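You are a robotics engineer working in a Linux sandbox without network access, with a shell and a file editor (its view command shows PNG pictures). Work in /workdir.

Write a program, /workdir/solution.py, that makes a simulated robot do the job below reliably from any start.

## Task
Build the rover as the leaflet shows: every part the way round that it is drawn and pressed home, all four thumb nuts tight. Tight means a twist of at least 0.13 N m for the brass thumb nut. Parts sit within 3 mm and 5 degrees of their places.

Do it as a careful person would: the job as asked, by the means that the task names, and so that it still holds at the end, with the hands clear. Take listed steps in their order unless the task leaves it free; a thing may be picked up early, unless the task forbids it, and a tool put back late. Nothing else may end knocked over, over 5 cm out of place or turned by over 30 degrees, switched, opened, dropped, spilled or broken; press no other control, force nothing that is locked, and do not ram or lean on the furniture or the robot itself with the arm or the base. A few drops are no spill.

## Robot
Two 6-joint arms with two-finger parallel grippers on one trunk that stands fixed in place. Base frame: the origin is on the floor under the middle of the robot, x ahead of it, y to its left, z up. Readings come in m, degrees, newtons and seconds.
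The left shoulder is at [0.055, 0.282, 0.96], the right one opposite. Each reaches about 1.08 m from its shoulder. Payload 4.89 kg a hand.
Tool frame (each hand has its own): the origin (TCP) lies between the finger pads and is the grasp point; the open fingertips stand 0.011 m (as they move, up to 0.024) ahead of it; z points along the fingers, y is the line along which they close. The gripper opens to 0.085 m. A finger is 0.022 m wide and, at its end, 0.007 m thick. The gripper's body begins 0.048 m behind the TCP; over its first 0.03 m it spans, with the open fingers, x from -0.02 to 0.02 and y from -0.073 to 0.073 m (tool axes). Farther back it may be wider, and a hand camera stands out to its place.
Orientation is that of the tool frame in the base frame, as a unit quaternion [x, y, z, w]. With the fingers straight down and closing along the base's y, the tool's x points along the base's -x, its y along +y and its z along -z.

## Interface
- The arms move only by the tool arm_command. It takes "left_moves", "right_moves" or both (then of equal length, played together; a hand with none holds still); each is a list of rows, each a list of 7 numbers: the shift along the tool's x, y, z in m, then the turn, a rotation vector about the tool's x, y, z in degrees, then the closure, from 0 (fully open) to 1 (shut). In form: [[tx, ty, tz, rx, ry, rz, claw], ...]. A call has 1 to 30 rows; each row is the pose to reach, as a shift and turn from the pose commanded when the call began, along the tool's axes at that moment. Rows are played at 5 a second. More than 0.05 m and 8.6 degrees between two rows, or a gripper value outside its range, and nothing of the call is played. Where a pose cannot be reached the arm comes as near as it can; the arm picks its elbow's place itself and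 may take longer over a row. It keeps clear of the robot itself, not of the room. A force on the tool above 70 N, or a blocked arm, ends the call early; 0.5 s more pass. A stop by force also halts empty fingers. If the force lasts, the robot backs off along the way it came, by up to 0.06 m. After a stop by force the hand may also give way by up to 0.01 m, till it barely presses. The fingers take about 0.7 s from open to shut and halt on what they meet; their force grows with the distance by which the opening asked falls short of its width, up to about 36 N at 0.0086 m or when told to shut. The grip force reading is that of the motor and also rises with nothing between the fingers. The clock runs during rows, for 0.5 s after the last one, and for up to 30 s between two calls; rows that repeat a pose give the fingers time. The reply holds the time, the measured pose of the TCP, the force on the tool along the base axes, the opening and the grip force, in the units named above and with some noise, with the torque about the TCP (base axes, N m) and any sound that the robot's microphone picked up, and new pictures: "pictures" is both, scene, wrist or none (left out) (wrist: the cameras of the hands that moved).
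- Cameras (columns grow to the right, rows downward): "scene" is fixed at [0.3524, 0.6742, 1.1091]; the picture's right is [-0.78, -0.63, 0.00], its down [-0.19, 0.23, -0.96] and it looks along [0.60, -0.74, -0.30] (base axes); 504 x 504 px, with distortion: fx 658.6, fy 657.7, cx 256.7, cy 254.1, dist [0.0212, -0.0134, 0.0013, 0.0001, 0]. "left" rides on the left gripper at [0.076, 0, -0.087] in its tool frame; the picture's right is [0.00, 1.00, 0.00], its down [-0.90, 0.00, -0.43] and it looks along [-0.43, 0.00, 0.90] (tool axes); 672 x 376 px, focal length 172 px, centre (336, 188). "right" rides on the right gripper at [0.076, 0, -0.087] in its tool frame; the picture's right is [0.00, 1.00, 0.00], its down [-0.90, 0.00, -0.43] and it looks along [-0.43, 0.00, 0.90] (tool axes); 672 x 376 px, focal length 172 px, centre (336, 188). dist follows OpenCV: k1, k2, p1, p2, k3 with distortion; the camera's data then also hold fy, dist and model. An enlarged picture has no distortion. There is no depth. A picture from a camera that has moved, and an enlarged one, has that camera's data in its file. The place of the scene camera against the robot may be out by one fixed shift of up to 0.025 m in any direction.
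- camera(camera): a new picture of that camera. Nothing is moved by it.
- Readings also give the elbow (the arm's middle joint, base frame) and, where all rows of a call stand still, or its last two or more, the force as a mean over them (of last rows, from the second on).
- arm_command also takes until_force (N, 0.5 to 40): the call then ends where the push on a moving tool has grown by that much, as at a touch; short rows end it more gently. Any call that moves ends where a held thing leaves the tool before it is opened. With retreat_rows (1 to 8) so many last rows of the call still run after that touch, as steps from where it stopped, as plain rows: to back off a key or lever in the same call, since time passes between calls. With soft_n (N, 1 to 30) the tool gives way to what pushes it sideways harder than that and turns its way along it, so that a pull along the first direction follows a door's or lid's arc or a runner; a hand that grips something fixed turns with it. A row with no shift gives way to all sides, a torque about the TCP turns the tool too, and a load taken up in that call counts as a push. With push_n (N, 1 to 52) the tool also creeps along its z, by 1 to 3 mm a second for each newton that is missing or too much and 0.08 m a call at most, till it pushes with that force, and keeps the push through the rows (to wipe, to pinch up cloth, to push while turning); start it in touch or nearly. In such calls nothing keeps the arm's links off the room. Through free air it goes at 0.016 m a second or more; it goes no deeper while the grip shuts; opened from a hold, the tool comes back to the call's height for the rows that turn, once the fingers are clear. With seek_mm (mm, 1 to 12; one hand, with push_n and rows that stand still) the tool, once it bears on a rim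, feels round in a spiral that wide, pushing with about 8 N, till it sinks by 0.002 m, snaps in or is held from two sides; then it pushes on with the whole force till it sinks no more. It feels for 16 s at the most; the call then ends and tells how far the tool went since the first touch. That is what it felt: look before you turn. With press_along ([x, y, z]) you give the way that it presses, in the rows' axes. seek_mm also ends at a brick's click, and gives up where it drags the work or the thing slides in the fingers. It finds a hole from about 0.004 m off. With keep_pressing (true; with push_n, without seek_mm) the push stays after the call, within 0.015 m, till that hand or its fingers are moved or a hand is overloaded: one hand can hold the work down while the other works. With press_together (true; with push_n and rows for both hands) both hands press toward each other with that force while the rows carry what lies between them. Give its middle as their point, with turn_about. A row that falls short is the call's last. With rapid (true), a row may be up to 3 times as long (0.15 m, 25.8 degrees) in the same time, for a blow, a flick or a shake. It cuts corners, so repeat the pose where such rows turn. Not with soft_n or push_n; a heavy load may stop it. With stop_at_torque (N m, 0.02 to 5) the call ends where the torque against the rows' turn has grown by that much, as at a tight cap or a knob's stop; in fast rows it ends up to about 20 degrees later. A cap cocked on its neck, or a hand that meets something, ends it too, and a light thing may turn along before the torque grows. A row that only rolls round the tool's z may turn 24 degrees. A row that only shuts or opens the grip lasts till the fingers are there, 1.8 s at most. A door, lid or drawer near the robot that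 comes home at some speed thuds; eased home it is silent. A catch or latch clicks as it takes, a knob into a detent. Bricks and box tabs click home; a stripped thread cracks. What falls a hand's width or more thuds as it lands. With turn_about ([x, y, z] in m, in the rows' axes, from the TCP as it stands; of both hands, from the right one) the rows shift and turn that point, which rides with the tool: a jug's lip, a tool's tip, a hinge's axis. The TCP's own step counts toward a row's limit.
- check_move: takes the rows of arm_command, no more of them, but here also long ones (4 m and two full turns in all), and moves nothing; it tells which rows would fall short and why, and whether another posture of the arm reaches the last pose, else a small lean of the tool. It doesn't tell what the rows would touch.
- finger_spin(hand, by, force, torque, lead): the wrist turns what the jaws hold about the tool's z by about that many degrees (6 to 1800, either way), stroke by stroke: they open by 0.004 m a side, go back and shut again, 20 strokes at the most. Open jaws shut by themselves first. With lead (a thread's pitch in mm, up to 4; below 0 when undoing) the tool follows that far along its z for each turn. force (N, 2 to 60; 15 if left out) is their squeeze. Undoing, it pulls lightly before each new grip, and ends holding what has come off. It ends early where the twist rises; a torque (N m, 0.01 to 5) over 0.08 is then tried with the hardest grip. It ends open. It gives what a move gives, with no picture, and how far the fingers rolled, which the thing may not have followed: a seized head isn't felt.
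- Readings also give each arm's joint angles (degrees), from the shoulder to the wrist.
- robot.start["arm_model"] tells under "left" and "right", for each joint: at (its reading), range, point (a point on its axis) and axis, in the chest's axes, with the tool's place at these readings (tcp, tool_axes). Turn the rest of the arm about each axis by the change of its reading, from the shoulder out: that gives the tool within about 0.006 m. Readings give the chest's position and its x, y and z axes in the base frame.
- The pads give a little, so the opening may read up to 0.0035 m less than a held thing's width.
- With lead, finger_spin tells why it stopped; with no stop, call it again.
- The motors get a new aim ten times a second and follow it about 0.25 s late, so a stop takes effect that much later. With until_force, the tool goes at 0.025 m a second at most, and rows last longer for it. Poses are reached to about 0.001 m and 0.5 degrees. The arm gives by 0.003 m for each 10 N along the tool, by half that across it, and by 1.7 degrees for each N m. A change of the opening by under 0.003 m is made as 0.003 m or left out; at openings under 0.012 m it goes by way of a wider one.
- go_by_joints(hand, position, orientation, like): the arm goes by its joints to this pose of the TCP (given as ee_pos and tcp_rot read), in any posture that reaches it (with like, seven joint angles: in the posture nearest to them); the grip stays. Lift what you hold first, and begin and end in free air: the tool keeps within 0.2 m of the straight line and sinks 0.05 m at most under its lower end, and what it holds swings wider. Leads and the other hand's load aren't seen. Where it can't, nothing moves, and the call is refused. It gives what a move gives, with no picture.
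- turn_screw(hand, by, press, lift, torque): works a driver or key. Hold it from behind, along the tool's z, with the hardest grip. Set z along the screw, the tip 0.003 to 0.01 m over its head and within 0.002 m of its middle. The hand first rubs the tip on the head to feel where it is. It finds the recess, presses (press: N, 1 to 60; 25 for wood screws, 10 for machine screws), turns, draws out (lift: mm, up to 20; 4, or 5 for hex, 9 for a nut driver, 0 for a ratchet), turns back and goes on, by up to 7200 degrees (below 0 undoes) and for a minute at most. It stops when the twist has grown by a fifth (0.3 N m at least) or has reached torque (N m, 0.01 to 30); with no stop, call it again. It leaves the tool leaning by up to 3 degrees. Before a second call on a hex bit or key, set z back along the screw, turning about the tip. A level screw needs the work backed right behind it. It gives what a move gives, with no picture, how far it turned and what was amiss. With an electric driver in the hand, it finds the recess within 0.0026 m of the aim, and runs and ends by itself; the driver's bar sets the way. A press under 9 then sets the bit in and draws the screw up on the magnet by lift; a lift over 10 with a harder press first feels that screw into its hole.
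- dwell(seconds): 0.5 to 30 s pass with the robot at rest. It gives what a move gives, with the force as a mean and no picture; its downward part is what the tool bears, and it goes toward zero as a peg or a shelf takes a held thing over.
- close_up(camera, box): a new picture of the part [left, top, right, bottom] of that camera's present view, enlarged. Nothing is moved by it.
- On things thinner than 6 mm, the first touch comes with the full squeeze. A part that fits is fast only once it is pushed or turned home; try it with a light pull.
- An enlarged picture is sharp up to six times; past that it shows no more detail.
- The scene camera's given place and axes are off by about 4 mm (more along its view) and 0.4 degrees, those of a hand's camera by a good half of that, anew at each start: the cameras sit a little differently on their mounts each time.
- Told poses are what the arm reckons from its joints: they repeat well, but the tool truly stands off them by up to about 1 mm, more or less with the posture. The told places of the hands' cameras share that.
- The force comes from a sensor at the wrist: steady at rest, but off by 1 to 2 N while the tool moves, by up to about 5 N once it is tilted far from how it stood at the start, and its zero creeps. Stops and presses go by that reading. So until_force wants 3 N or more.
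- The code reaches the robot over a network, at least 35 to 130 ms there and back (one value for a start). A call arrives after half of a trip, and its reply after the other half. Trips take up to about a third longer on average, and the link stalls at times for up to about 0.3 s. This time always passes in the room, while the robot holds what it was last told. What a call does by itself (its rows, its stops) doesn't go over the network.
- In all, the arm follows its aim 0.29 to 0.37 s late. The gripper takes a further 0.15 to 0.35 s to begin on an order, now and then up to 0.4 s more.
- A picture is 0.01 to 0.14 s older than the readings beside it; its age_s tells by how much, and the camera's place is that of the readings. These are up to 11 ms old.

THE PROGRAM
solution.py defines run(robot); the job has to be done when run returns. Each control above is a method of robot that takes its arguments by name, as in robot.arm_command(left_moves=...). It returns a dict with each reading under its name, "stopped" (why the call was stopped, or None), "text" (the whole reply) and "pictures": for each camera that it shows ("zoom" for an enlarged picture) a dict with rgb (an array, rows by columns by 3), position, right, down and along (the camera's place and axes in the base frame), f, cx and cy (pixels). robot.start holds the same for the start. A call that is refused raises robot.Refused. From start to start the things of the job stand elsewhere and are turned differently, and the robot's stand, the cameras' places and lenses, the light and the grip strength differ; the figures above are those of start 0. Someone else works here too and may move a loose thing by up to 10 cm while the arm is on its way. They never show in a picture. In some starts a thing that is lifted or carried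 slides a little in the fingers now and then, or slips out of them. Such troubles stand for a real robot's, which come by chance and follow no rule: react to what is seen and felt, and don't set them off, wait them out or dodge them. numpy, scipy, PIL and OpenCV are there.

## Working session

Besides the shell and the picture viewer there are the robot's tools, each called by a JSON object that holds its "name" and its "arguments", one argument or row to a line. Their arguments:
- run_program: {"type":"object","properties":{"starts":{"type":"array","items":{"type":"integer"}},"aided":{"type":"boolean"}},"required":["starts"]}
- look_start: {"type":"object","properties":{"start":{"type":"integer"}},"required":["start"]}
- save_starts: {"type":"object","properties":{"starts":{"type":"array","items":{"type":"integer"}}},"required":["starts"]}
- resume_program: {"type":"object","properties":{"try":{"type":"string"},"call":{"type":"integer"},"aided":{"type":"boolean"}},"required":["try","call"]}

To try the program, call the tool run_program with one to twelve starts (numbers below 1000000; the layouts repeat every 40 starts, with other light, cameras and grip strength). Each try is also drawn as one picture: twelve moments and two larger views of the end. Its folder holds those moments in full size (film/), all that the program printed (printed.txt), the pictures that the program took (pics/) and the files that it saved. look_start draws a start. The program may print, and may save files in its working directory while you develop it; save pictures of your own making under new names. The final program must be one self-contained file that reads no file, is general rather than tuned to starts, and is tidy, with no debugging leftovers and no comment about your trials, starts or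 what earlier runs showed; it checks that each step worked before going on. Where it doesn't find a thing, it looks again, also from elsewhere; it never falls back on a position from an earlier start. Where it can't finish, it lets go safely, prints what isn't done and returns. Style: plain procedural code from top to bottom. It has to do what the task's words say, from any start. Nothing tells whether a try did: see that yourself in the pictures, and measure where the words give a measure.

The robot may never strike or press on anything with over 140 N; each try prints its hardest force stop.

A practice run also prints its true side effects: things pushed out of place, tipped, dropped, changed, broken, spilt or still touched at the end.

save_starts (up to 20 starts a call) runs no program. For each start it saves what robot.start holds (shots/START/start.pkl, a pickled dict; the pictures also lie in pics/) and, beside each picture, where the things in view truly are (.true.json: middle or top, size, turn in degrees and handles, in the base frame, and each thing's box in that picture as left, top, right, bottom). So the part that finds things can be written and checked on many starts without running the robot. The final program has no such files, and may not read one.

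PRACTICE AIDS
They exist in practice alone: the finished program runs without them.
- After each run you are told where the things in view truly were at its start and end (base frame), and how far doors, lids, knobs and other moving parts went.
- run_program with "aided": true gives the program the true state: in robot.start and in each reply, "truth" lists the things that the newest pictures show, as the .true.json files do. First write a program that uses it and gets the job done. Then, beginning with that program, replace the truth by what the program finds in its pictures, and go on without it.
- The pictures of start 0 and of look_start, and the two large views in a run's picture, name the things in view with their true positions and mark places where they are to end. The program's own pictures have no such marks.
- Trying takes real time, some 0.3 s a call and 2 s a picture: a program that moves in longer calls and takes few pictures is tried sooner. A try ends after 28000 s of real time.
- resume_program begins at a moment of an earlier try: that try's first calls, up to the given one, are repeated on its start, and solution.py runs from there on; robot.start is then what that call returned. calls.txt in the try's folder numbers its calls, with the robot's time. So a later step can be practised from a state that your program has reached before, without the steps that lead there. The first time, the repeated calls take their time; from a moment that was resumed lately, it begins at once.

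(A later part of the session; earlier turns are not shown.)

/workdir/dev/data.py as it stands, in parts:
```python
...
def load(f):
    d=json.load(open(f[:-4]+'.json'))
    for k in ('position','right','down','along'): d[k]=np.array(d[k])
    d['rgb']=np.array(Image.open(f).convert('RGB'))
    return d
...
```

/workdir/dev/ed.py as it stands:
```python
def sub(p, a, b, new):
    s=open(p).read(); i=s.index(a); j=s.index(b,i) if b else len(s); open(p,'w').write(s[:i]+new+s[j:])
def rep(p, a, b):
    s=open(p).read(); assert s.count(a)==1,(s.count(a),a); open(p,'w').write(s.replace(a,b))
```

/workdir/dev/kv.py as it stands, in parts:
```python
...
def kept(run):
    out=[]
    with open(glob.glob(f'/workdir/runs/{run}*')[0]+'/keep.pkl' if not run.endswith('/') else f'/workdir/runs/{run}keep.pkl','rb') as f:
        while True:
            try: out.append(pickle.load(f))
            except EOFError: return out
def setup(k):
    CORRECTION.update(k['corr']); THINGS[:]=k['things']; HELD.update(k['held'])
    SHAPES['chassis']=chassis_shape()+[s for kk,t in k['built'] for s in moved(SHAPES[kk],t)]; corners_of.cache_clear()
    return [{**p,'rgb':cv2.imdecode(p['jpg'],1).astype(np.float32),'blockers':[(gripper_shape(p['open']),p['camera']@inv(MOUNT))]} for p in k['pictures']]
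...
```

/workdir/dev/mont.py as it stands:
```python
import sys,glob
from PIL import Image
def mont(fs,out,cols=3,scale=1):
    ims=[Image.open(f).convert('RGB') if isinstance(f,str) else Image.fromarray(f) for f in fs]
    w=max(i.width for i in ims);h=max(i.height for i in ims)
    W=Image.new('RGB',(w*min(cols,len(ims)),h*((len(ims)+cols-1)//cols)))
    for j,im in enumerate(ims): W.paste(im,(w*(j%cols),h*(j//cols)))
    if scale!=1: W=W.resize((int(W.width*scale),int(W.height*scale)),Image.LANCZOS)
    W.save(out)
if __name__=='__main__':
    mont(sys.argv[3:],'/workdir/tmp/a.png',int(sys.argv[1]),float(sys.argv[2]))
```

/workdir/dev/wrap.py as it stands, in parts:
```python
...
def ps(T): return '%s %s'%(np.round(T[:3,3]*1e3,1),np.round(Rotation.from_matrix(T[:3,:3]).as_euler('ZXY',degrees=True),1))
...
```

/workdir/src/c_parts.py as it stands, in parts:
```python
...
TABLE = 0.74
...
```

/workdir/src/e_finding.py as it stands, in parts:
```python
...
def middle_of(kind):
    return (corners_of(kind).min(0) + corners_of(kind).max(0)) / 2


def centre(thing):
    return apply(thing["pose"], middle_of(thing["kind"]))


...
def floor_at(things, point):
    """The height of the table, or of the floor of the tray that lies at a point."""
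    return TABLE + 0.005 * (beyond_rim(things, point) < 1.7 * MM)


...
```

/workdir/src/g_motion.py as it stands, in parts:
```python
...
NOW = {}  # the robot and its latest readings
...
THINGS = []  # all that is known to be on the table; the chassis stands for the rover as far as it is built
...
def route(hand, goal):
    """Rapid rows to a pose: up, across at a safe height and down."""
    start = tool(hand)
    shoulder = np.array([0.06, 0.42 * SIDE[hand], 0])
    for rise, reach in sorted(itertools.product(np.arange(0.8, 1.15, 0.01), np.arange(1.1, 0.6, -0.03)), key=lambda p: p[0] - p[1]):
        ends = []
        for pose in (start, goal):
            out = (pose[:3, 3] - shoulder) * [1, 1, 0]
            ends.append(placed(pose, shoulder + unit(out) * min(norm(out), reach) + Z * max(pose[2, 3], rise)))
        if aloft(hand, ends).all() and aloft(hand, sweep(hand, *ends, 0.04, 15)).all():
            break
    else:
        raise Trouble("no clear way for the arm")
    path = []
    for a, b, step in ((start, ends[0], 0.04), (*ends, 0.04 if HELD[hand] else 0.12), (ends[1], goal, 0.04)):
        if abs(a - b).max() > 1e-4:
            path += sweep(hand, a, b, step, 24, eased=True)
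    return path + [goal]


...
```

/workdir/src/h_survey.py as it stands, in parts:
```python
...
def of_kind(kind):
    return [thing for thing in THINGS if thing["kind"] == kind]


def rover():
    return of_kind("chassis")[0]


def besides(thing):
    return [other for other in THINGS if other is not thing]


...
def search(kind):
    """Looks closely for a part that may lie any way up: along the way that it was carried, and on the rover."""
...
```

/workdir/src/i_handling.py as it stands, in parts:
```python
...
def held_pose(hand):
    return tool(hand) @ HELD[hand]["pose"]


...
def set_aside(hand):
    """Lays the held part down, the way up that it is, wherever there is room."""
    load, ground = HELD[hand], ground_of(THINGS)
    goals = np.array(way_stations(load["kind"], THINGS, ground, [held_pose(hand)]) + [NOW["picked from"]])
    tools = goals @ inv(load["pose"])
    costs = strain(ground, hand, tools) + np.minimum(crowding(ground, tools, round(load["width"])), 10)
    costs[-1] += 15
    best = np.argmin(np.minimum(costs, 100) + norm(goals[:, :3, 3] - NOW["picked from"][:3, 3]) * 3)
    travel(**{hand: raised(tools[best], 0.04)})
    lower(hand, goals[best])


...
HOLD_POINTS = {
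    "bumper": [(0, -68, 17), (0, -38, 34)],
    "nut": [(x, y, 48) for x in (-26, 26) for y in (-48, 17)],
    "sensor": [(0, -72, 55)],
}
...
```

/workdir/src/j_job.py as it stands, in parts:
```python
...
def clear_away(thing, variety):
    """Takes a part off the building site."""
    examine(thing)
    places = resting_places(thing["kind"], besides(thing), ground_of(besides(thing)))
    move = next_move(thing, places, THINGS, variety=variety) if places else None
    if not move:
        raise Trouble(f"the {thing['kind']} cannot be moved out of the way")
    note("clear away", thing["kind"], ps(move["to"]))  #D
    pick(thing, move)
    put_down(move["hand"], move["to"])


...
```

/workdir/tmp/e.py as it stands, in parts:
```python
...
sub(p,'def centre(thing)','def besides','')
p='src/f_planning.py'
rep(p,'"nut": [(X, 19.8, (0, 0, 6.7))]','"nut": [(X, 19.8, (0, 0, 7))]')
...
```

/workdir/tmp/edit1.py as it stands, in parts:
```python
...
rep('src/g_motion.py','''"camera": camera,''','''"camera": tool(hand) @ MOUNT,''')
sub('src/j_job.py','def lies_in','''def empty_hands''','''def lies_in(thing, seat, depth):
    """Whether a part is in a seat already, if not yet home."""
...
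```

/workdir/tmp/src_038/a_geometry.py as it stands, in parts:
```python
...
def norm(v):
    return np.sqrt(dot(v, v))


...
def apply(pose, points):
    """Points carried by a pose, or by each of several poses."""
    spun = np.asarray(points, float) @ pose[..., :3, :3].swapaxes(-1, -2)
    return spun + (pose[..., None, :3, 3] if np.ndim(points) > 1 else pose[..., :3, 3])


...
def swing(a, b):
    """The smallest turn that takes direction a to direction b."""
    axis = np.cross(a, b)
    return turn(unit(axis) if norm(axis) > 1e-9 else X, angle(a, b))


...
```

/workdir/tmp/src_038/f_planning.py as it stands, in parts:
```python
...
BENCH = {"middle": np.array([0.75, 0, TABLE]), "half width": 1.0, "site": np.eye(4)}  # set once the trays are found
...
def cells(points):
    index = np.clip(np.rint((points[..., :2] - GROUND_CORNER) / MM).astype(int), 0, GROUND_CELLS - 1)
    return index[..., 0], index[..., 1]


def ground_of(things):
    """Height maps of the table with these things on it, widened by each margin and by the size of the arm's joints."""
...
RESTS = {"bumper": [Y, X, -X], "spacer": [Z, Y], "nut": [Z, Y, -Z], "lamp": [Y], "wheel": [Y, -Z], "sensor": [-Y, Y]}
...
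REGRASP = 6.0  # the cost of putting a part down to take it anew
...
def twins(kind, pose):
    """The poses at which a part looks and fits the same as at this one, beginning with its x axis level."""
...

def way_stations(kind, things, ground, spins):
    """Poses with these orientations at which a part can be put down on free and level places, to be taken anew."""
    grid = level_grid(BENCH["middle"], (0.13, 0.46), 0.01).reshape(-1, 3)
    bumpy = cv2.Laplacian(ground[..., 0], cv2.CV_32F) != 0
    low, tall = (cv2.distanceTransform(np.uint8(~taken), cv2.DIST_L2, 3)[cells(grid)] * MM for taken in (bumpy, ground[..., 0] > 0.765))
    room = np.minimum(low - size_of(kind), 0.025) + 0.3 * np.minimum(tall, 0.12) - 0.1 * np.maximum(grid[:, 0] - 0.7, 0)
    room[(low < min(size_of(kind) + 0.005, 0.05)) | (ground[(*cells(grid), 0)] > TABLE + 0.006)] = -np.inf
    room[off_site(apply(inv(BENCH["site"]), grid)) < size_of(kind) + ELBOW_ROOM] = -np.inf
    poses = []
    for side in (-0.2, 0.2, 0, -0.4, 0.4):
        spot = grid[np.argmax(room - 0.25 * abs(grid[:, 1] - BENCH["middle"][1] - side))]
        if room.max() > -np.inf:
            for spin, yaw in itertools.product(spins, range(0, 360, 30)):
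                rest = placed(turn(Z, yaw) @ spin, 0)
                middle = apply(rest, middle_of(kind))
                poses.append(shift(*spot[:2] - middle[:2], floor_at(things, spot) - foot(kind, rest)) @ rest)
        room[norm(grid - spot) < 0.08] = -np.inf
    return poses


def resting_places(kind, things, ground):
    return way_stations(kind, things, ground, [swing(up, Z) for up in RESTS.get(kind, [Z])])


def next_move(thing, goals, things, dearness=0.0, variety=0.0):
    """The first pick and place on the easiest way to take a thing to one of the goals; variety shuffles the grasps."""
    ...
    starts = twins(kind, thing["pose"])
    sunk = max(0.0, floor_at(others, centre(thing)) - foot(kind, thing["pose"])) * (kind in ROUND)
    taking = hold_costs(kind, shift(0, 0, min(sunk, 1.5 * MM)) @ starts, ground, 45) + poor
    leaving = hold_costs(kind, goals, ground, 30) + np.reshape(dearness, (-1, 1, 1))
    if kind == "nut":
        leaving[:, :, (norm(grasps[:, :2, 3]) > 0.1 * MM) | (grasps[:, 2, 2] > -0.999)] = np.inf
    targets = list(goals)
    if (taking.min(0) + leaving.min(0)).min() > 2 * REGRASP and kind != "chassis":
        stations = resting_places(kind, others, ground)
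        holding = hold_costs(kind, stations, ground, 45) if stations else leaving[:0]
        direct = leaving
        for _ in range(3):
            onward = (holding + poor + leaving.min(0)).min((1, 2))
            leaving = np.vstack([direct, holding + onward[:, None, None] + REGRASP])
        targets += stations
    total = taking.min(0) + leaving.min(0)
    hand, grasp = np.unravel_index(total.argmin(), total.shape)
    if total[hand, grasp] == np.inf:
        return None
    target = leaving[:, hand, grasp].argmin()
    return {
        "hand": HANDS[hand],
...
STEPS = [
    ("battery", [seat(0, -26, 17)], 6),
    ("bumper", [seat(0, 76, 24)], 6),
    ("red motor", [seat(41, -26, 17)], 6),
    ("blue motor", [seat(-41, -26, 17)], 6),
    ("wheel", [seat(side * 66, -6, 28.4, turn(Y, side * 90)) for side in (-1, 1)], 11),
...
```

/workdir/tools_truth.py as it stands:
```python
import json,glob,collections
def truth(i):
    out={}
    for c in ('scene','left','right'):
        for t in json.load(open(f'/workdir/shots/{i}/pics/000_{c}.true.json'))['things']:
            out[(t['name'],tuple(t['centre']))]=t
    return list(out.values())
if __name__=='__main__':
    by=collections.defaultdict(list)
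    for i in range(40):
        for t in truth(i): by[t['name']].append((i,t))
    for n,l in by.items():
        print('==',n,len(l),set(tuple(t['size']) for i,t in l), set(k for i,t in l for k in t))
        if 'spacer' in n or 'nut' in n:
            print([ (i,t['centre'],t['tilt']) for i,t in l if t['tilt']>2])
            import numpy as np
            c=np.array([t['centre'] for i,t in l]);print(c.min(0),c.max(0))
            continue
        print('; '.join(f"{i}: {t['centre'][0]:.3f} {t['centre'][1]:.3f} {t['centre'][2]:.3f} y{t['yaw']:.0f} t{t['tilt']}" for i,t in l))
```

```bash
cd /workdir && for r in runs/03[023]_* runs/040_*; do echo "== $r picks $(grep -c ' pick ' $r/log.txt)"; grep -B3 "TROUBLE the .* slipped" $r/log.txt | grep -E "left the tool|TROUBLE" | cut -c1-170 | sed 's/F\[.*T\[[^]]*\]//'; done; sed -n 430,436p runs/040_start187/calls.txt | cut -c1-700
```

```text
== runs/030_start65 picks 33
 951 c557   >  {'left_moves': 3}  o0.0 stopped in row 2: the held thing left the tool
 951 c557 TROUBLE the spacer slipped in the fingers
2068 c1149 TROUBLE the sensor slipped in the fingers
2069 c1150   >  {'right_moves': 10, 'rapid': True}  o0.0 stopped in row 3: the held thing left the tool
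2069 c1150 TROUBLE the sensor slipped in the fingers
== runs/030_start67 picks 21
 599 c375   >  {'left_moves': 3}  o0.0 stopped in row 3: the held thing left the tool
 599 c375 TROUBLE the deck slipped in the fingers
== runs/030_start71 picks 26
 185 c106 TROUBLE the bumper cannot be brought to its seat from where it lay
 191 c108   >  {'right_moves': 12, 'until_force': 8}  o0.0 stopped in row 9: the held thing left the tool
 191 c108 TROUBLE the bumper slipped in the fingers
1148 c580   >  {'right_moves': 13, 'rapid': True}  o7.3 stopped in row 9: the held thing left the tool
1148 c580 TROUBLE the board slipped in the fingers
1152 c581 TROUBLE the board slipped in the fingers
== runs/030_start73 picks 25
== runs/032_start120 picks 17
 613 c358   >  {'left_moves': 15, 'rapid': True}  o0.0 stopped in row 10: the held thing left the tool
 615 c359 TROUBLE the spacer slipped in the fingers
== runs/032_start54 picks 24
== runs/032_start70 picks 25
== runs/032_start75 picks 24
== runs/033_start57 picks 12
 438 c257   >  {'left_moves': 12, 'rapid': True}  o0.0 heard: thud | stopped in row 6: the held thing left the tool
 440 c258 TROUBLE the spacer slipped in the fingers
 529 c326   >  {'left_moves': 7, 'rapid': True}  o0.0 stopped in row 1: the held thing left the tool
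 531 c327 TROUBLE the spacer slipped in the fingers
== runs/033_start58 picks 21
== runs/033_start66 picks 24
 532 c320   >  {'left_moves': 11, 'rapid': True}  o0.0 stopped in row 5: the held thing left the tool
 534 c321 TROUBLE the deck slipped in the fingers
 991 c535   >  {'right_moves': 14, 'rapid': True}  o0.0 stopped in row 11: the held thing left the tool
 992 c536 TROUBLE the nut slipped in the fingers
== runs/033_start72 picks 25
== runs/040_start160 picks 23
== runs/040_start187 picks 18
 782 c432   >  {'right_moves': 15, 'rapid': True}  o0.0 heard: thud, thud | stopped in row 9: the held thing left the tool
 783 c433 TROUBLE the nut slipped in the fingers
== runs/040_start41 picks 24
== runs/040_start76 picks 22
430 777.8 s arm_command
431 779.0 s arm_command
432 781.5 s arm_command
433 783.0 s dwell
434 785.3 s arm_command
435 785.4 s close_up
436 785.5 s close_up
```

View /workdir/runs/040_start187/film.png

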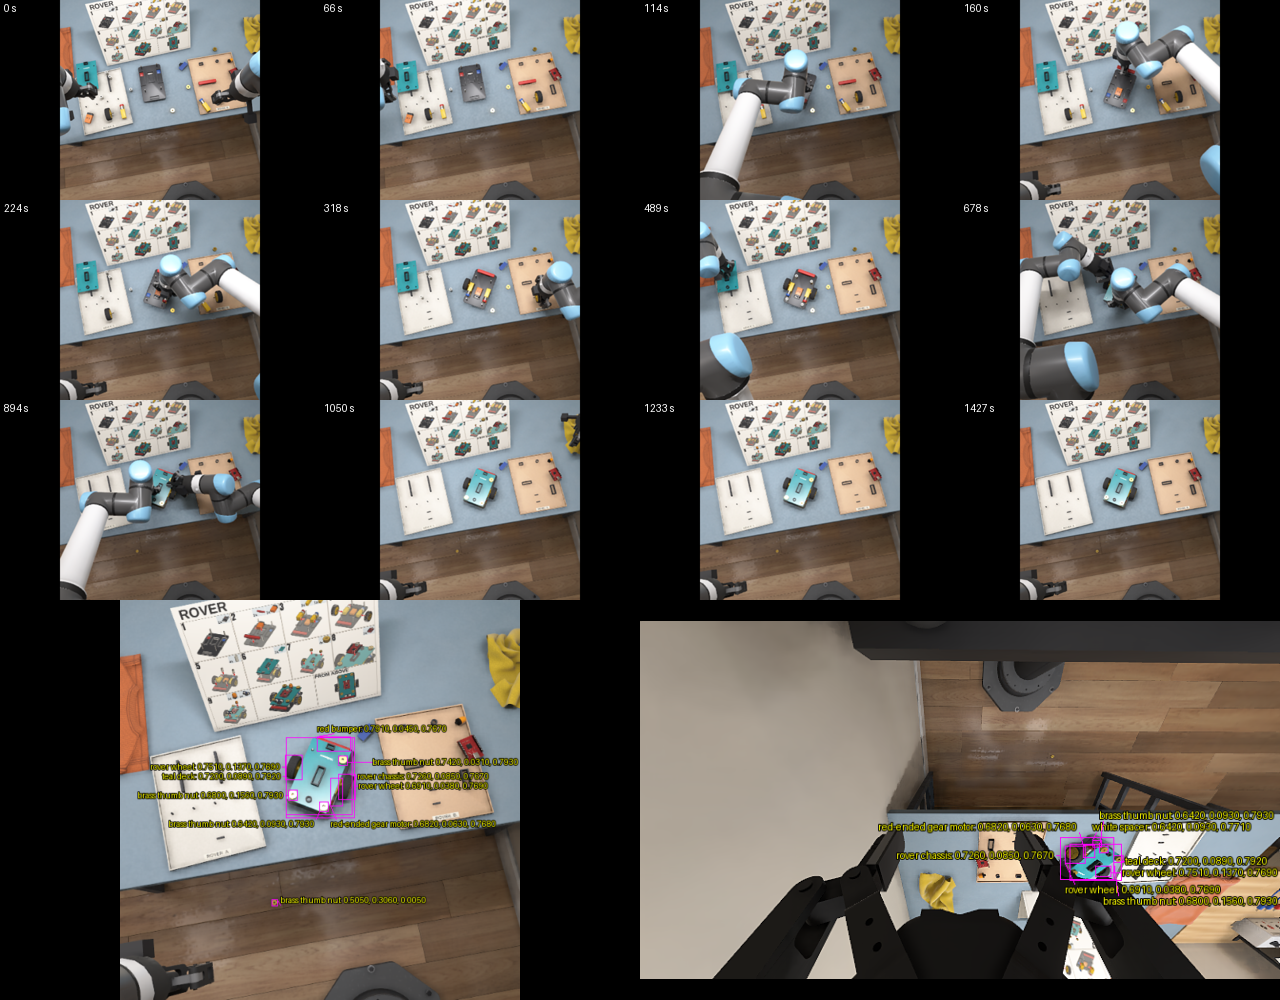

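```bash
cd /workdir/dev && cat t28.py | head -30; cat > t31.py <<'E'
from kv import *
import pickle
s=pickle.load(open('/workdir/runs/040_start187/state_433.pkl','rb')); BENCH.update(s['bench']); print(s['lost'],BENCH['middle'])
K=[k for k in kept('040_start187/') if k['tag']=='pick' and k['call'] in (414,428)]
for k in K:
    setup(k); thing=min(of_kind('nut'),key=lambda t:norm((t['pose']-k['pose'])[:3,3]))
    seats=[s for s in STEPS[7][1] if not any(np.array_equal(s,t) for _,t in k['built'])]
    goals=[twin for seat in seats[-2:] for twin in twins('nut',rover()['pose']@seat)]
    m=next_move(thing,goals,THINGS); print(ps(m['from']),'->',ps(m['to']),m['cost'])
    o=besides(thing); st=resting_places('nut',o,ground_of(o)); print(np.unique(np.round(np.array(st)[:,:2,3],2),axis=0))
E
python t31.py
```

```text
from kv import *
for run in ('034_start57','034_start65'):
    k=[k for k in kept(run+'/') if k['tag']=='examine'][-1]; setup(k)
    BENCH.update({'middle':np.mean([t['pose'][:3,3] for t in THINGS if 'tray' in t['kind']],0),'half width':.6})
    tray=of_kind('white tray')[0]; point=k['pose'][:3,3]
    print(BENCH['middle'],point)
    spots=apply(tray['pose'],level_grid([0,0,0.005],(0.09,0.12),0.03).reshape(-1,3))
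    ground=ground_of(THINGS)
    leans = [tool_down(yaw, lean, toward) for yaw in range(0, 360, 30) for lean in (20, 32, 44) for toward in range(0, 360, 30)]
    for spot in spots[np.argsort(norm(spots-point))[:24]]:
        tools = np.array([placed(lean, spot) @ shift(0, 0, -fingertip(0) * MM) for lean in leans])
        points = (apply(tools, np.vstack(gripper_points(0, 0))[::3]) - point) / MM
        room = (norm(points[..., :2]) - np.interp(points[..., 2], [2, 17, 62, 72], [28, 50, 68, 102])).min(1)
        c=crowding(ground, shift(0, 0, 0.012) @ tools, 0, 0)<np.inf; s=strain(ground,'right',tools)<np.inf
        print(np.round((spot-point)*1e3),(room>15).sum(),c.sum(),s.sum(),((room>15)&c&s).sum())
[[ 0.59  0.04  0.76]
 [ 0.61 -0.04  0.76]
 [ 0.63 -0.12  0.76]] [0.71 0.09 0.74]
[ 632.5 -392.5  751.4] [-84.28   0.   180.  ] -> [ 627.  -120.2  754.9] [60. 90.  0.] 27.457914548741197
[[ 0.58 -0.34]
 [ 0.58 -0.33]
 [ 0.58  0.08]
 [ 0.58  0.09]
 [ 0.58  0.19]
 [ 0.58  0.2 ]
 [ 0.58  0.49]
 [ 0.58  0.5 ]
 [ 0.59 -0.34]
 [ 0.59 -0.33]
 [ 0.59  0.08]
 [ 0.59  0.09]
 [ 0.59  0.19]
 [ 0.59  0.2 ]
 [ 0.59  0.49]
 [ 0.59  0.5 ]
 [ 0.63 -0.13]
 [ 0.63 -0.12]
 [ 0.64 -0.13]
 [ 0.64 -0.12]]
[ 629.6 -119.8  755.2] [-121.33  -90.      0.  ] -> [581.8  87.  740. ] [-90.   0.   0.] 14.050649054701461
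[[ 0.58 -0.34]
 [ 0.58 -0.33]
 [ 0.58 -0.04]
 [ 0.58 -0.03]
 [ 0.58  0.08]
 [ 0.58  0.09]
 [ 0.58  0.19]
 [ 0.58  0.2 ]
 [ 0.58  0.49]
 [ 0.58  0.5 ]
 [ 0.59 -0.34]
 [ 0.59 -0.33]
 [ 0.59 -0.04]
 [ 0.59 -0.03]
 [ 0.59  0.08]
 [ 0.59  0.09]
 [ 0.59  0.19]
 [ 0.59  0.2 ]
 [ 0.59  0.49]
 [ 0.59  0.5 ]]
```

```bash
cd /workdir/dev && cat p1.py; cat core.py
```

```text
from core import *
import core
LAST=[]
core.note=lambda *a:LAST.extend(a)
BASE=list(SHAPES['chassis'])
def clear(W,m):
    BENCH['site']=m['to']; s=''
    for t in [t for t in W if in_the_way(t,m['to'])]:
        o=[x for x in W if x is not t]; pl=resting_places(t['kind'],o,ground_of(o)); mm=next_move(t,pl,W) if pl else None
        s+=' [%s %s]'%(t['kind'],'%.0f'%mm['cost'] if mm else 'NONE')
        if mm: t['pose']=mm['to']
    return s
def sim(i,say=True):
    SHAPES['chassis']=list(BASE); corners_of.cache_clear()
    W=pickle.load(open(f'../tmp/w{i}.pkl','rb'))['things']; ch=[t for t in W if t['kind']=='chassis'][0]; t0=time.time()
    BENCH.update({'middle':np.mean([t['pose'][:3,3] for t in W if 'tray' in t['kind']],0),'half width':0.6})
    for t in W:
        if t['kind'] not in LEVEL and t['kind']!='deck':
            f=floor_at(W,t['pose'][:3,3]); d=f-foot(t['kind'],t['pose'])
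            if abs(d)<.004 or d>0: t['pose']=shift(0,0,d)@t['pose']
    BENCH['site']=np.eye(4); G,c=building_sites(ch,W,1.2); m=next_move(ch,G,W,c); s='%d: site %.1f '%(i,c[0])
    if m is None: s+='CHASSIS STUCK'
    else:
        s+='%s%.1f %s y%.0f'%(m['hand'][0],m['cost'],np.round(m['to'][:2,3]*1e3),heading(m['to'][:,1]))+' w%d'%m['width']+clear(W,m); ch['pose']=m['to']
    for kind,seats,_ in STEPS:
        seats=list(seats); s+=' |'+kind[:3]
        for t in [t for t in W if t['kind']==kind]:
            for k in range(5):
                goals=[(j,p) for j,st in list(enumerate(seats))[-2:] for p in twins(kind,ch['pose']@st)]
                m=next_move(t,[p for j,p in goals],W)
                if m is None: s+=' NONE'; j=0; break
                tl=lambda P:angle((P@m['grasp'])[:3,2],-Z)
                s+=' %s%.0f'%(m['hand'][0].upper(),m['cost'])+('(%.0f/%.0f)'%(tl(m['from']),tl(m['to'])) if max(tl(m['from']),tl(m['to']))>12 else '')+('' if m['goal'] is not None else '>')
                t['pose']=m['to']
                if m['goal'] is not None: j=goals[m['goal']][0]; break
            else: s+=' LOOP'; j=0
            if kind in HOLD_POINTS:
                THINGS[:]=[x for x in W if x is not t]
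                pt=seats[j][:3,3]+0.028*Z if kind=='nut' else (np.array(PUSH_POINTS[kind])+fingertip(0)*Z)*MM
                LAST.clear()
                try: steadying(kind,apply(ch['pose'],pt)); s+='{%s%.0f}'%(LAST[1][0],LAST[-1].min()) if LAST[-1].min()>6 or kind!='nut' else ''
                except Trouble: s+=' UNSTEADY'
            W[:]=[x for x in W if x is not t]; SHAPES['chassis']+=moved(SHAPES[kind],seats.pop(j)); corners_of.cache_clear()
    print(s,'%.0fs'%(time.time()-t0),flush=True)
if __name__=='__main__':
    t0=time.time(); print({k:len(grasps_for(k)[0]) for k in GRIPS},time.time()-t0,[len(p) for p in gripper_points(20,2.5)])
    for i in sys.argv[1:]: sim(int(i))
import sys,glob,pickle,time,json,os
os.environ.setdefault('OMP_NUM_THREADS','1');os.environ.setdefault('OPENBLAS_NUM_THREADS','1')
sys.path.insert(0,'/workdir'); sys.path.insert(0,'/workdir/dev')
for _f in sorted(glob.glob('/workdir/src/*.py')): exec(compile(open(_f).read(),_f,'exec'))
cv2.setNumThreads(1)
from mont import mont
from data import load
from tools_truth import truth
np.set_printoptions(suppress=True,precision=2,linewidth=160)
def at(x,y,z,yaw=0,rx=0,ry=0): return shift(x,y,z)@turn(Z,yaw)@turn(X,rx)@turn(Y,ry)
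def conv(p,hand=None,opening=85):
    T=np.eye(4); T[:3,0]=p['right'];T[:3,1]=p['down'];T[:3,2]=p['along'];T[:3,3]=p['position']
    u,s,vt=np.linalg.svd(T[:3,:3]); T[:3,:3]=u@vt
    op=int(round(p['opening']*1e3)) if 'opening' in p else opening
    return dict(camera=T,hand=hand or p['hand'],f=p['f'],centre=np.array([p['cx'],p['cy']]),rgb=cv2.GaussianBlur(p['rgb'].astype(np.float32),(0,0),0.7),blockers=[(gripper_shape(op),T@inv(MOUNT))])
def draw(p,items,k=1.0,crop=None,gain=1.0):
    sp=[edges_in(p,s,T,3/k)['spots'] for s,T in items]; im=np.clip(p['rgb']*gain,0,255).astype(np.uint8); lo=np.zeros(2)
    if crop is not None and len(sp[0]):
        lo=np.maximum(sp[0].min(0)-crop,0).astype(int); hi=(sp[0].max(0)+crop).astype(int); im=im[lo[1]:hi[1],lo[0]:hi[0]]
    im=cv2.resize(im,None,fx=k,fy=k,interpolation=cv2.INTER_CUBIC)
    for uv in sp:
      for u,v in ((uv-lo)*k).astype(int):
        if 0<=v<im.shape[0] and 0<=u<im.shape[1]: im[v,u]=(0,255,0)
    return im
def ps(T): return '%s %s'%(np.round(T[:3,3]*1e3,1),np.round(Rotation.from_matrix(T[:3,:3]).as_euler('ZXY',degrees=True),2))
import warnings; warnings.filterwarnings('ignore',message='Gimbal')
def tiles(i):
    run=[r for r in sorted(glob.glob(f'/workdir/runs/*_start{i}')) if 6<=int(r.split('/')[-1][:3])<=9][0]
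    ps=[load(f) for f in sorted(glob.glob(run+'/pics/*zoom.png'))]
    hands=['right','left']+[('right','left')[(k//4)%2] for k in range(24)]
    return [conv(p,h) for p,h in zip(ps,hands)]
def tposes(i):
    out=[]
    for t in truth(i):
        n=t['name']; c=np.array(t['centre']); y=t['yaw']
        for key,kind,dz in (('chassis','chassis',26.5),('battery','battery',8.5),('deck','deck',7),('red-ended','red motor',11),('blue-ended','blue motor',11),('spacer','spacer',0),('nut','nut',5.5),('bumper','bumper',3),('wheel','wheel',0)):
            if key in n: out.append((kind,at(*c,y+180)@shift(0,0,-dz*MM),t['tilt']))
    return out
def stations(i):
    f=f'/workdir/tmp/st{i}.pkl'
    run=[r for r in sorted(glob.glob(f'/workdir/runs/*_start{i}')) if 6<=int(r.split('/')[-1][:3])<=9][0]
    ps=[load(f) for f in sorted(glob.glob(run+'/pics/*zoom.png'))]
    out=[conv(ps[0],'right'),conv(ps[1],'left')]
    for k in range(6):
        ts=sorted(ps[2+4*k:6+4*k],key=lambda t:(-round(t['cy']),-round(t['cx'])))
        a,b,c,d=[t['rgb'].astype(np.float32) for t in ts]
        def join(a,b,ax):
            g=np.sqrt(np.median((a.take(-1,ax)+1)/(b.take(0,ax)+1))); return np.concatenate([a/g,b*g],ax)
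        out.append(conv({**ts[0],'rgb':join(join(a,b,1),join(c,d,1),0)},('right','left')[k%2]))
    for p in out[:2]:
        g=balance(p)
        for q in out:
            if q['hand']==p['hand']: q['rgb']=balanced(q['rgb'],g)
    return out

def note(*a): print(*a)
def keep(*a,**k): pass
```

```bash
cd /workdir && python - <<'E'
import sys; sys.path.insert(0,'dev')
from ed import *
sub('dev/p1.py',"            if kind in HOLD_POINTS:","            W[:]=","")
rep('dev/p1.py',"""+('' if m['goal'] is not None else '>')
""","""+('' if m['goal'] is not None else '>')
                if m['goal'] is None:
                    c=apply(m['to'],middle_of(kind)); s+='<e%.0f%s d%.0f>'%(1e3*(c[0]-BENCH['middle'][0]+0.172),'T' if floor_at(W,c)>TABLE else '',1e3*norm(c-centre(t)))
""")
rep('dev/p1.py',"pl=resting_places(t['kind'],o,ground_of(o))","pl=resting_places(t['kind'],o,ground_of(o)) if resting_places.__code__.co_argcount==3 and resting_places.__code__.co_varnames[0]=='kind' else resting_places(t,o,ground_of(o))")
E
cd dev; time (python p1.py $(seq 0 2 39) > ../tmp/b0.txt & python p1.py $(seq 1 2 39) > ../tmp/b1.txt; wait); cat ../tmp/b0.txt ../tmp/b1.txt | grep -v "^{" | sort -n > ../tmp/base.txt; cat > t32.py <<'E'
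import re,sys,numpy as np
L=open(sys.argv[1]).read().splitlines()
R=[(int(e),t=='T',int(d)) for l in L for e,t,d in re.findall(r'<e(-?\d+)(T?) d(\d+)>',l)]; R=np.array(R)
print(len(L),'layouts; regrasps',len(R),'bare & <90mm from edge',((R[:,0]<90)&(R[:,1]==0)).sum(),'tray',R[:,1].sum(),'mean edge',R[:,0].mean(),'mean dist',R[:,2].mean(),'NONE',[l.split(':')[0] for l in L if re.search('NONE|LOOP|STUCK',l)])
E
python t32.py ../tmp/base.txt
```

```text
40 layouts; regrasps 107 bare & <90mm from edge 64 tray 27 mean edge 74.42990654205607 mean dist 291.29906542056074 NONE ['25', '31']
real	5m35.659s
user	10m17.534s
sys	0m22.940s
```

```bash
cd /workdir && python - <<'E'
import sys; sys.path.insert(0,'dev')
from ed import *
f='src/f_planning.py'
rep(f,'''def way_stations(kind, things, ground, spins):
    """Poses with these orientations at which a part can be put down on free and level places, to be taken anew."""
''','''def exposure(ground, points):
    """How easily a part would roll off the table's front edge from these points, from 0 to 1; a tray's rim holds it back."""
    near_edge = np.clip((BENCH["middle"][0] - 0.02 - points[:, 0]) / 0.11, 0, 1)
    return np.where(ground[(*cells(points), 0)] > TABLE + 0.004, 0.25 * near_edge, 0.2 + 0.8 * near_edge)


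def way_stations(kind, things, ground, spins, origin):
    """Poses with these orientations at which a part can be put down on free and level places, to be taken anew."""
''')
rep(f,'''    room[(low < min(''','''    room -= 0.03 * exposure(ground, grid)
    room[(low < min(''')
rep(f,"for side in (-0.2, 0.2, 0, -0.4, 0.4):","for side in (origin[1] - BENCH[\"middle\"][1], -0.2, 0.2, 0, -0.4, 0.4):")
rep(f,'''def resting_places(kind, things, ground):
    return way_stations(kind, things, ground, [swing(up, Z) for up in RESTS.get(kind, [Z])])
''','''def resting_places(thing, others, ground):
    """Where a thing can be put down, and what it costs to carry it there."""
    spins = [swing(up, Z) for up in RESTS.get(thing["kind"], [Z])]
    poses = np.reshape(way_stations(thing["kind"], others, ground, spins, centre(thing)), (-1, 4, 4))
    return list(poses), 3 * exposure(ground, poses[:, :3, 3]) + 6 * norm(poses[:, :3, 3] - centre(thing))
''')
rep(f,"        stations = resting_places(kind, others, ground)\n","        stations, carrying = resting_places(thing, others, ground)\n")
rep(f,"holding + onward[:, None, None] + REGRASP]","holding + (onward + carrying)[:, None, None] + REGRASP]")
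rep('src/i_handling.py','''way_stations(load["kind"], THINGS, ground, [held_pose(hand)])''','''way_stations(load["kind"], THINGS, ground, [held_pose(hand)], held_pose(hand)[:3, 3])''')
rep('src/i_handling.py','''    costs[-1] += 15
''','''    costs += 3 * exposure(ground, goals[:, :3, 3])
    costs[-1] += 15
''')
rep('src/j_job.py','''    places = resting_places(thing["kind"], besides(thing), ground_of(besides(thing)))
    move = next_move(thing, places, THINGS, variety=variety) if places else None''','''    places, costs = resting_places(thing, besides(thing), ground_of(besides(thing)))
    move = next_move(thing, places, THINGS, costs, variety) if places else None''')
sub('dev/p1.py',"pl=resting_places(t['kind']","\n        s+=' [%s","pl,cc=resting_places(t,o,ground_of(o)); mm=next_move(t,pl,W,cc) if pl else None")
E
cd dev; time (python p1.py $(seq 0 2 39) > ../tmp/b0.txt & python p1.py $(seq 1 2 39) > ../tmp/b1.txt; wait); cat ../tmp/b0.txt ../tmp/b1.txt | grep -v "^{" | sort -n > ../tmp/new.txt; python t32.py ../tmp/new.txt; grep -E "^(25|31|27|0|36|19):" ../tmp/base.txt ../tmp/new.txt | cut -c1-420
```

```text
40 layouts; regrasps 110 bare & <90mm from edge 1 tray 35 mean edge 187.72727272727272 mean dist 195.28181818181818 NONE ['25', '31']
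../tmp/base.txt:0: site 5.2 l11.2 [825. -21.] y90 w78 [blue motor 2] |bat L5 |bum R27(31/60)><e192 d274> R15><e192 d0> R7(60/30) |red L5(16/15) |blu R3 |whe L3 R4(14/15) |spa L2 L3(14/15) L3(15/15) L5(30/30) |dec L8 |nut R7 R12(16/15)><e82T d167> R2 R3 R14(7/15)><e62T d575> L3 |boa R2 |sen R7(58/30) |lam R10(50/45) 17s
../tmp/base.txt:19: site 4.7 l8.9 [783.  69.] y-90 w32 [blue motor 2] |bat L4 |bum R18(29/60)><e42 d392> R7(60/30) |red L4 |blu L3 |whe L3 R4(15/15) |spa L3 L3 L3 L3(15/15) |dec L3 |nut R2 R4 R4 R12><e42 d206> L3 |boa R3(16/15) |sen L9(44/60) |lam R9(51/45) 14s
../tmp/base.txt:25: site 4.2 l7.9 [783.  91.] y75 w32 |bat L4 |bum R5(11/15) |red L4 |blu R4 |whe L3 R4(15/15) |spa L3 L2 R8(28/60) L3(13/15) |dec L3 |nut R12(15/15)><e42 d212> L3 R3 R14(44/45)><e42 d397> R2 R3 |boa R2 |sen NONE |lam R8(34/60) 12s
../tmp/base.txt:27: site 3.0 l7.0 [724.  86.] y75 w32 |bat L4 |bum L4 |red L4 |blu R4 |whe L3 R3 |spa L2 L3 L3 L3 |dec L3 |nut L3 R2 R2(21/0) R3 |boa R2 |sen R16><e92T d225> R6(60/30) |lam R15(10/15)><e82T d225> R6(60/30) 11s
../tmp/base.txt:31: site 3.3 l6.9 [733.  22.] y-30 w32 [blue motor 2] |bat L6 |bum NONE |red R5(15/15) |blu R4 |whe L3 R3 |spa L2 L2 L2 L3 |dec L2 |nut R2 R5(27/0) R2 R3 |boa R4(12/15) |sen R14(14/15)><e42 d375> R6(60/30) |lam R18(15/15)><e42 d129> R6(60/30) 15s
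../tmp/base.txt:36: site 5.3 r10.7 [826. -22.] y-90 w78 [nut 2] |bat L5 |bum R3 |red L4 |blu R4(15/15) |whe L3 R4(15/15) |spa L4(30/30) L2 L3 L3 |dec L4(14/15) |nut R2 R3 R4(27/0) R12(14/15)><e72T d485> L3 |boa R3 |sen R17><e92T d123> L6(45/45) |lam R8(49/45) 17s
../tmp/new.txt:0: site 5.2 l11.2 [825. -21.] y90 w78 [blue motor 4] |bat L5 |bum R25(31/60)><e72 d283> R9(30/60) |red L5(16/15) |blu R3 |whe L3 R4(14/15) |spa L2 L3(14/15) L3(15/15) L5(30/30) |dec L8 |nut R7 R14(16/15)><e82T d167> R2 R3 R18(7/15)><e62T d575> L3 |boa R2 |sen R7(58/30) |lam R10(50/45) 16s
../tmp/new.txt:19: site 4.7 l8.9 [783.  69.] y-90 w32 [blue motor 5] |bat L4 |bum R20(44/45)><e262 d59> R7(60/30) |red L4 |blu L4 |whe L3 R4(15/15) |spa L3 L3 L3 L3(15/15) |dec L3 |nut R2 R4 R4 R17(29/30)><e122T d531> L2 |boa R3(16/15) |sen L9(44/60) |lam R9(51/45) 16s
../tmp/new.txt:25: site 4.2 l7.9 [783.  91.] y75 w32 |bat L4 |bum R5(11/15) |red L4 |blu R4 |whe L3 R4(15/15) |spa L3 L2 R8(28/60) L3(13/15) |dec L3 |nut R15(15/15)><e172 d82> R4 R3 R17(44/45)><e302 d191> R4 L16(16/15)><e182T d567> L2 |boa R2 |sen NONE |lam R8(34/60) 12s
../tmp/new.txt:27: site 3.0 l7.0 [724.  86.] y75 w32 |bat L4 |bum L4 |red L4 |blu R4 |whe L3 R3 |spa L2 L3 L3 L3 |dec L3 |nut L3 R2 R2(21/0) R3 |boa R2 |sen R17><e222T d102> R6(60/30) |lam R15(10/15)><e192T d79> R6(60/30) 11s
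../tmp/new.txt:31: site 3.3 l6.9 [733.  22.] y-30 w32 [blue motor 5] |bat L6 |bum NONE |red R5(15/15) |blu R4(15/15) |whe L3 R3 |spa L2 L2 L2 L3 |dec L2 |nut R2 R5(27/0) R2 R3 |boa R4(12/15) |sen R16(14/15)><e272 d28> L6(45/45) |lam R19(15/0)><e232 d74> R6(60/30) 19s
../tmp/new.txt:36: site 5.3 r10.7 [826. -22.] y-90 w78 [nut 3] |bat L5 |bum R3 |red L4 |blu R4(15/15) |whe L3 R4(15/15) |spa L4(30/30) L2 L3 L3 |dec L4(14/15) |nut R2 R3 R4(27/0) R16(14/15)><e72T d485> L3 |boa R3 |sen R18><e92T d123> L6(45/45) |lam R8(49/45) 10s
real	4m55.643s
user	8m50.648s
sys	0m23.739s
```

```bash
cd /workdir && sed -i 's/0.04 if HELD\[hand\] else 0.12/0.03 if HELD[hand] else 0.12/' src/g_motion.py && python dev/build.py dev && cd dev && python - <<'E'
# exercise set_aside / clear_away planning code offline
from kv import *
import pickle
s=pickle.load(open('/workdir/runs/040_start187/state_433.pkl','rb')); BENCH.update(s['bench'])
k=[k for k in kept('040_start187/') if k['tag']=='hold' and k['call']==419][0]; setup(k)
g=globals(); g['tool']=lambda h:k['tool']; NOW['picked from']=k['pose']
g['travel']=lambda **kw:print('travel',[ps(v) for v in kw.values()]); g['lower']=lambda h,goal:print('lower',ps(goal))
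print(ps(held_pose('right'))); set_aside('right')
g['examine']=lambda t:None; g['pick']=lambda t,m:print('pick',ps(m['from'])); g['put_down']=lambda h,goal:print('put',ps(goal))
clear_away(of_kind('lamp')[0],0)
E
```

```text
Traceback (most recent call last):
  File "<stdin>", line 8, in <module>
  File "/workdir/src/i_handling.py", line 55, in held_pose
    return tool(hand) @ HELD[hand]["pose"]
           ~~~~^^^^^^
  File "/workdir/src/g_motion.py", line 37, in tool
    pose = shift(*NOW[hand + "_ee_pos"])
                  ~~~^^^^^^^^^^^^^^^^^^
KeyError: 'right_ee_pos'
```

```bash
cd /workdir/dev && python - <<'E'
from kv import *
import pickle, core
s=pickle.load(open('/workdir/runs/040_start187/state_433.pkl','rb')); BENCH.update(s['bench'])
k=[k for k in kept('040_start187/') if k['tag']=='hold' and k['call']==419][0]; setup(k)
g=vars(core); g['tool']=lambda h:k['tool']; NOW['picked from']=k['pose']
g['travel']=lambda **kw:print('travel',[ps(v) for v in kw.values()]); g['lower']=lambda h,goal:print('lower',ps(goal))
print(ps(held_pose('right'))); set_aside('right')
g['examine']=lambda t:None; g['pick']=lambda t,m:print('pick',ps(m['from'])); g['put_down']=lambda h,goal:print('put',ps(goal))
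clear_away(of_kind('lamp')[0],0)
E
```

```text
[ 626.7 -119.8  779.3] [-6.63 89.59 66.88]
travel ['[ 666.2 -132.7  810. ] [  0.24  -0.38 149.78]']
lower [ 676.3 -133.   754.9] [23.37 89.59 66.88]
clear away lamp [ 689. -133.  754.] [-90.  90.   0.]
pick [ 804.2 -265.4  755.6] [-159.63   87.41  180.  ]
put [ 689. -133.  754.] [-90.  90.   0.]
```

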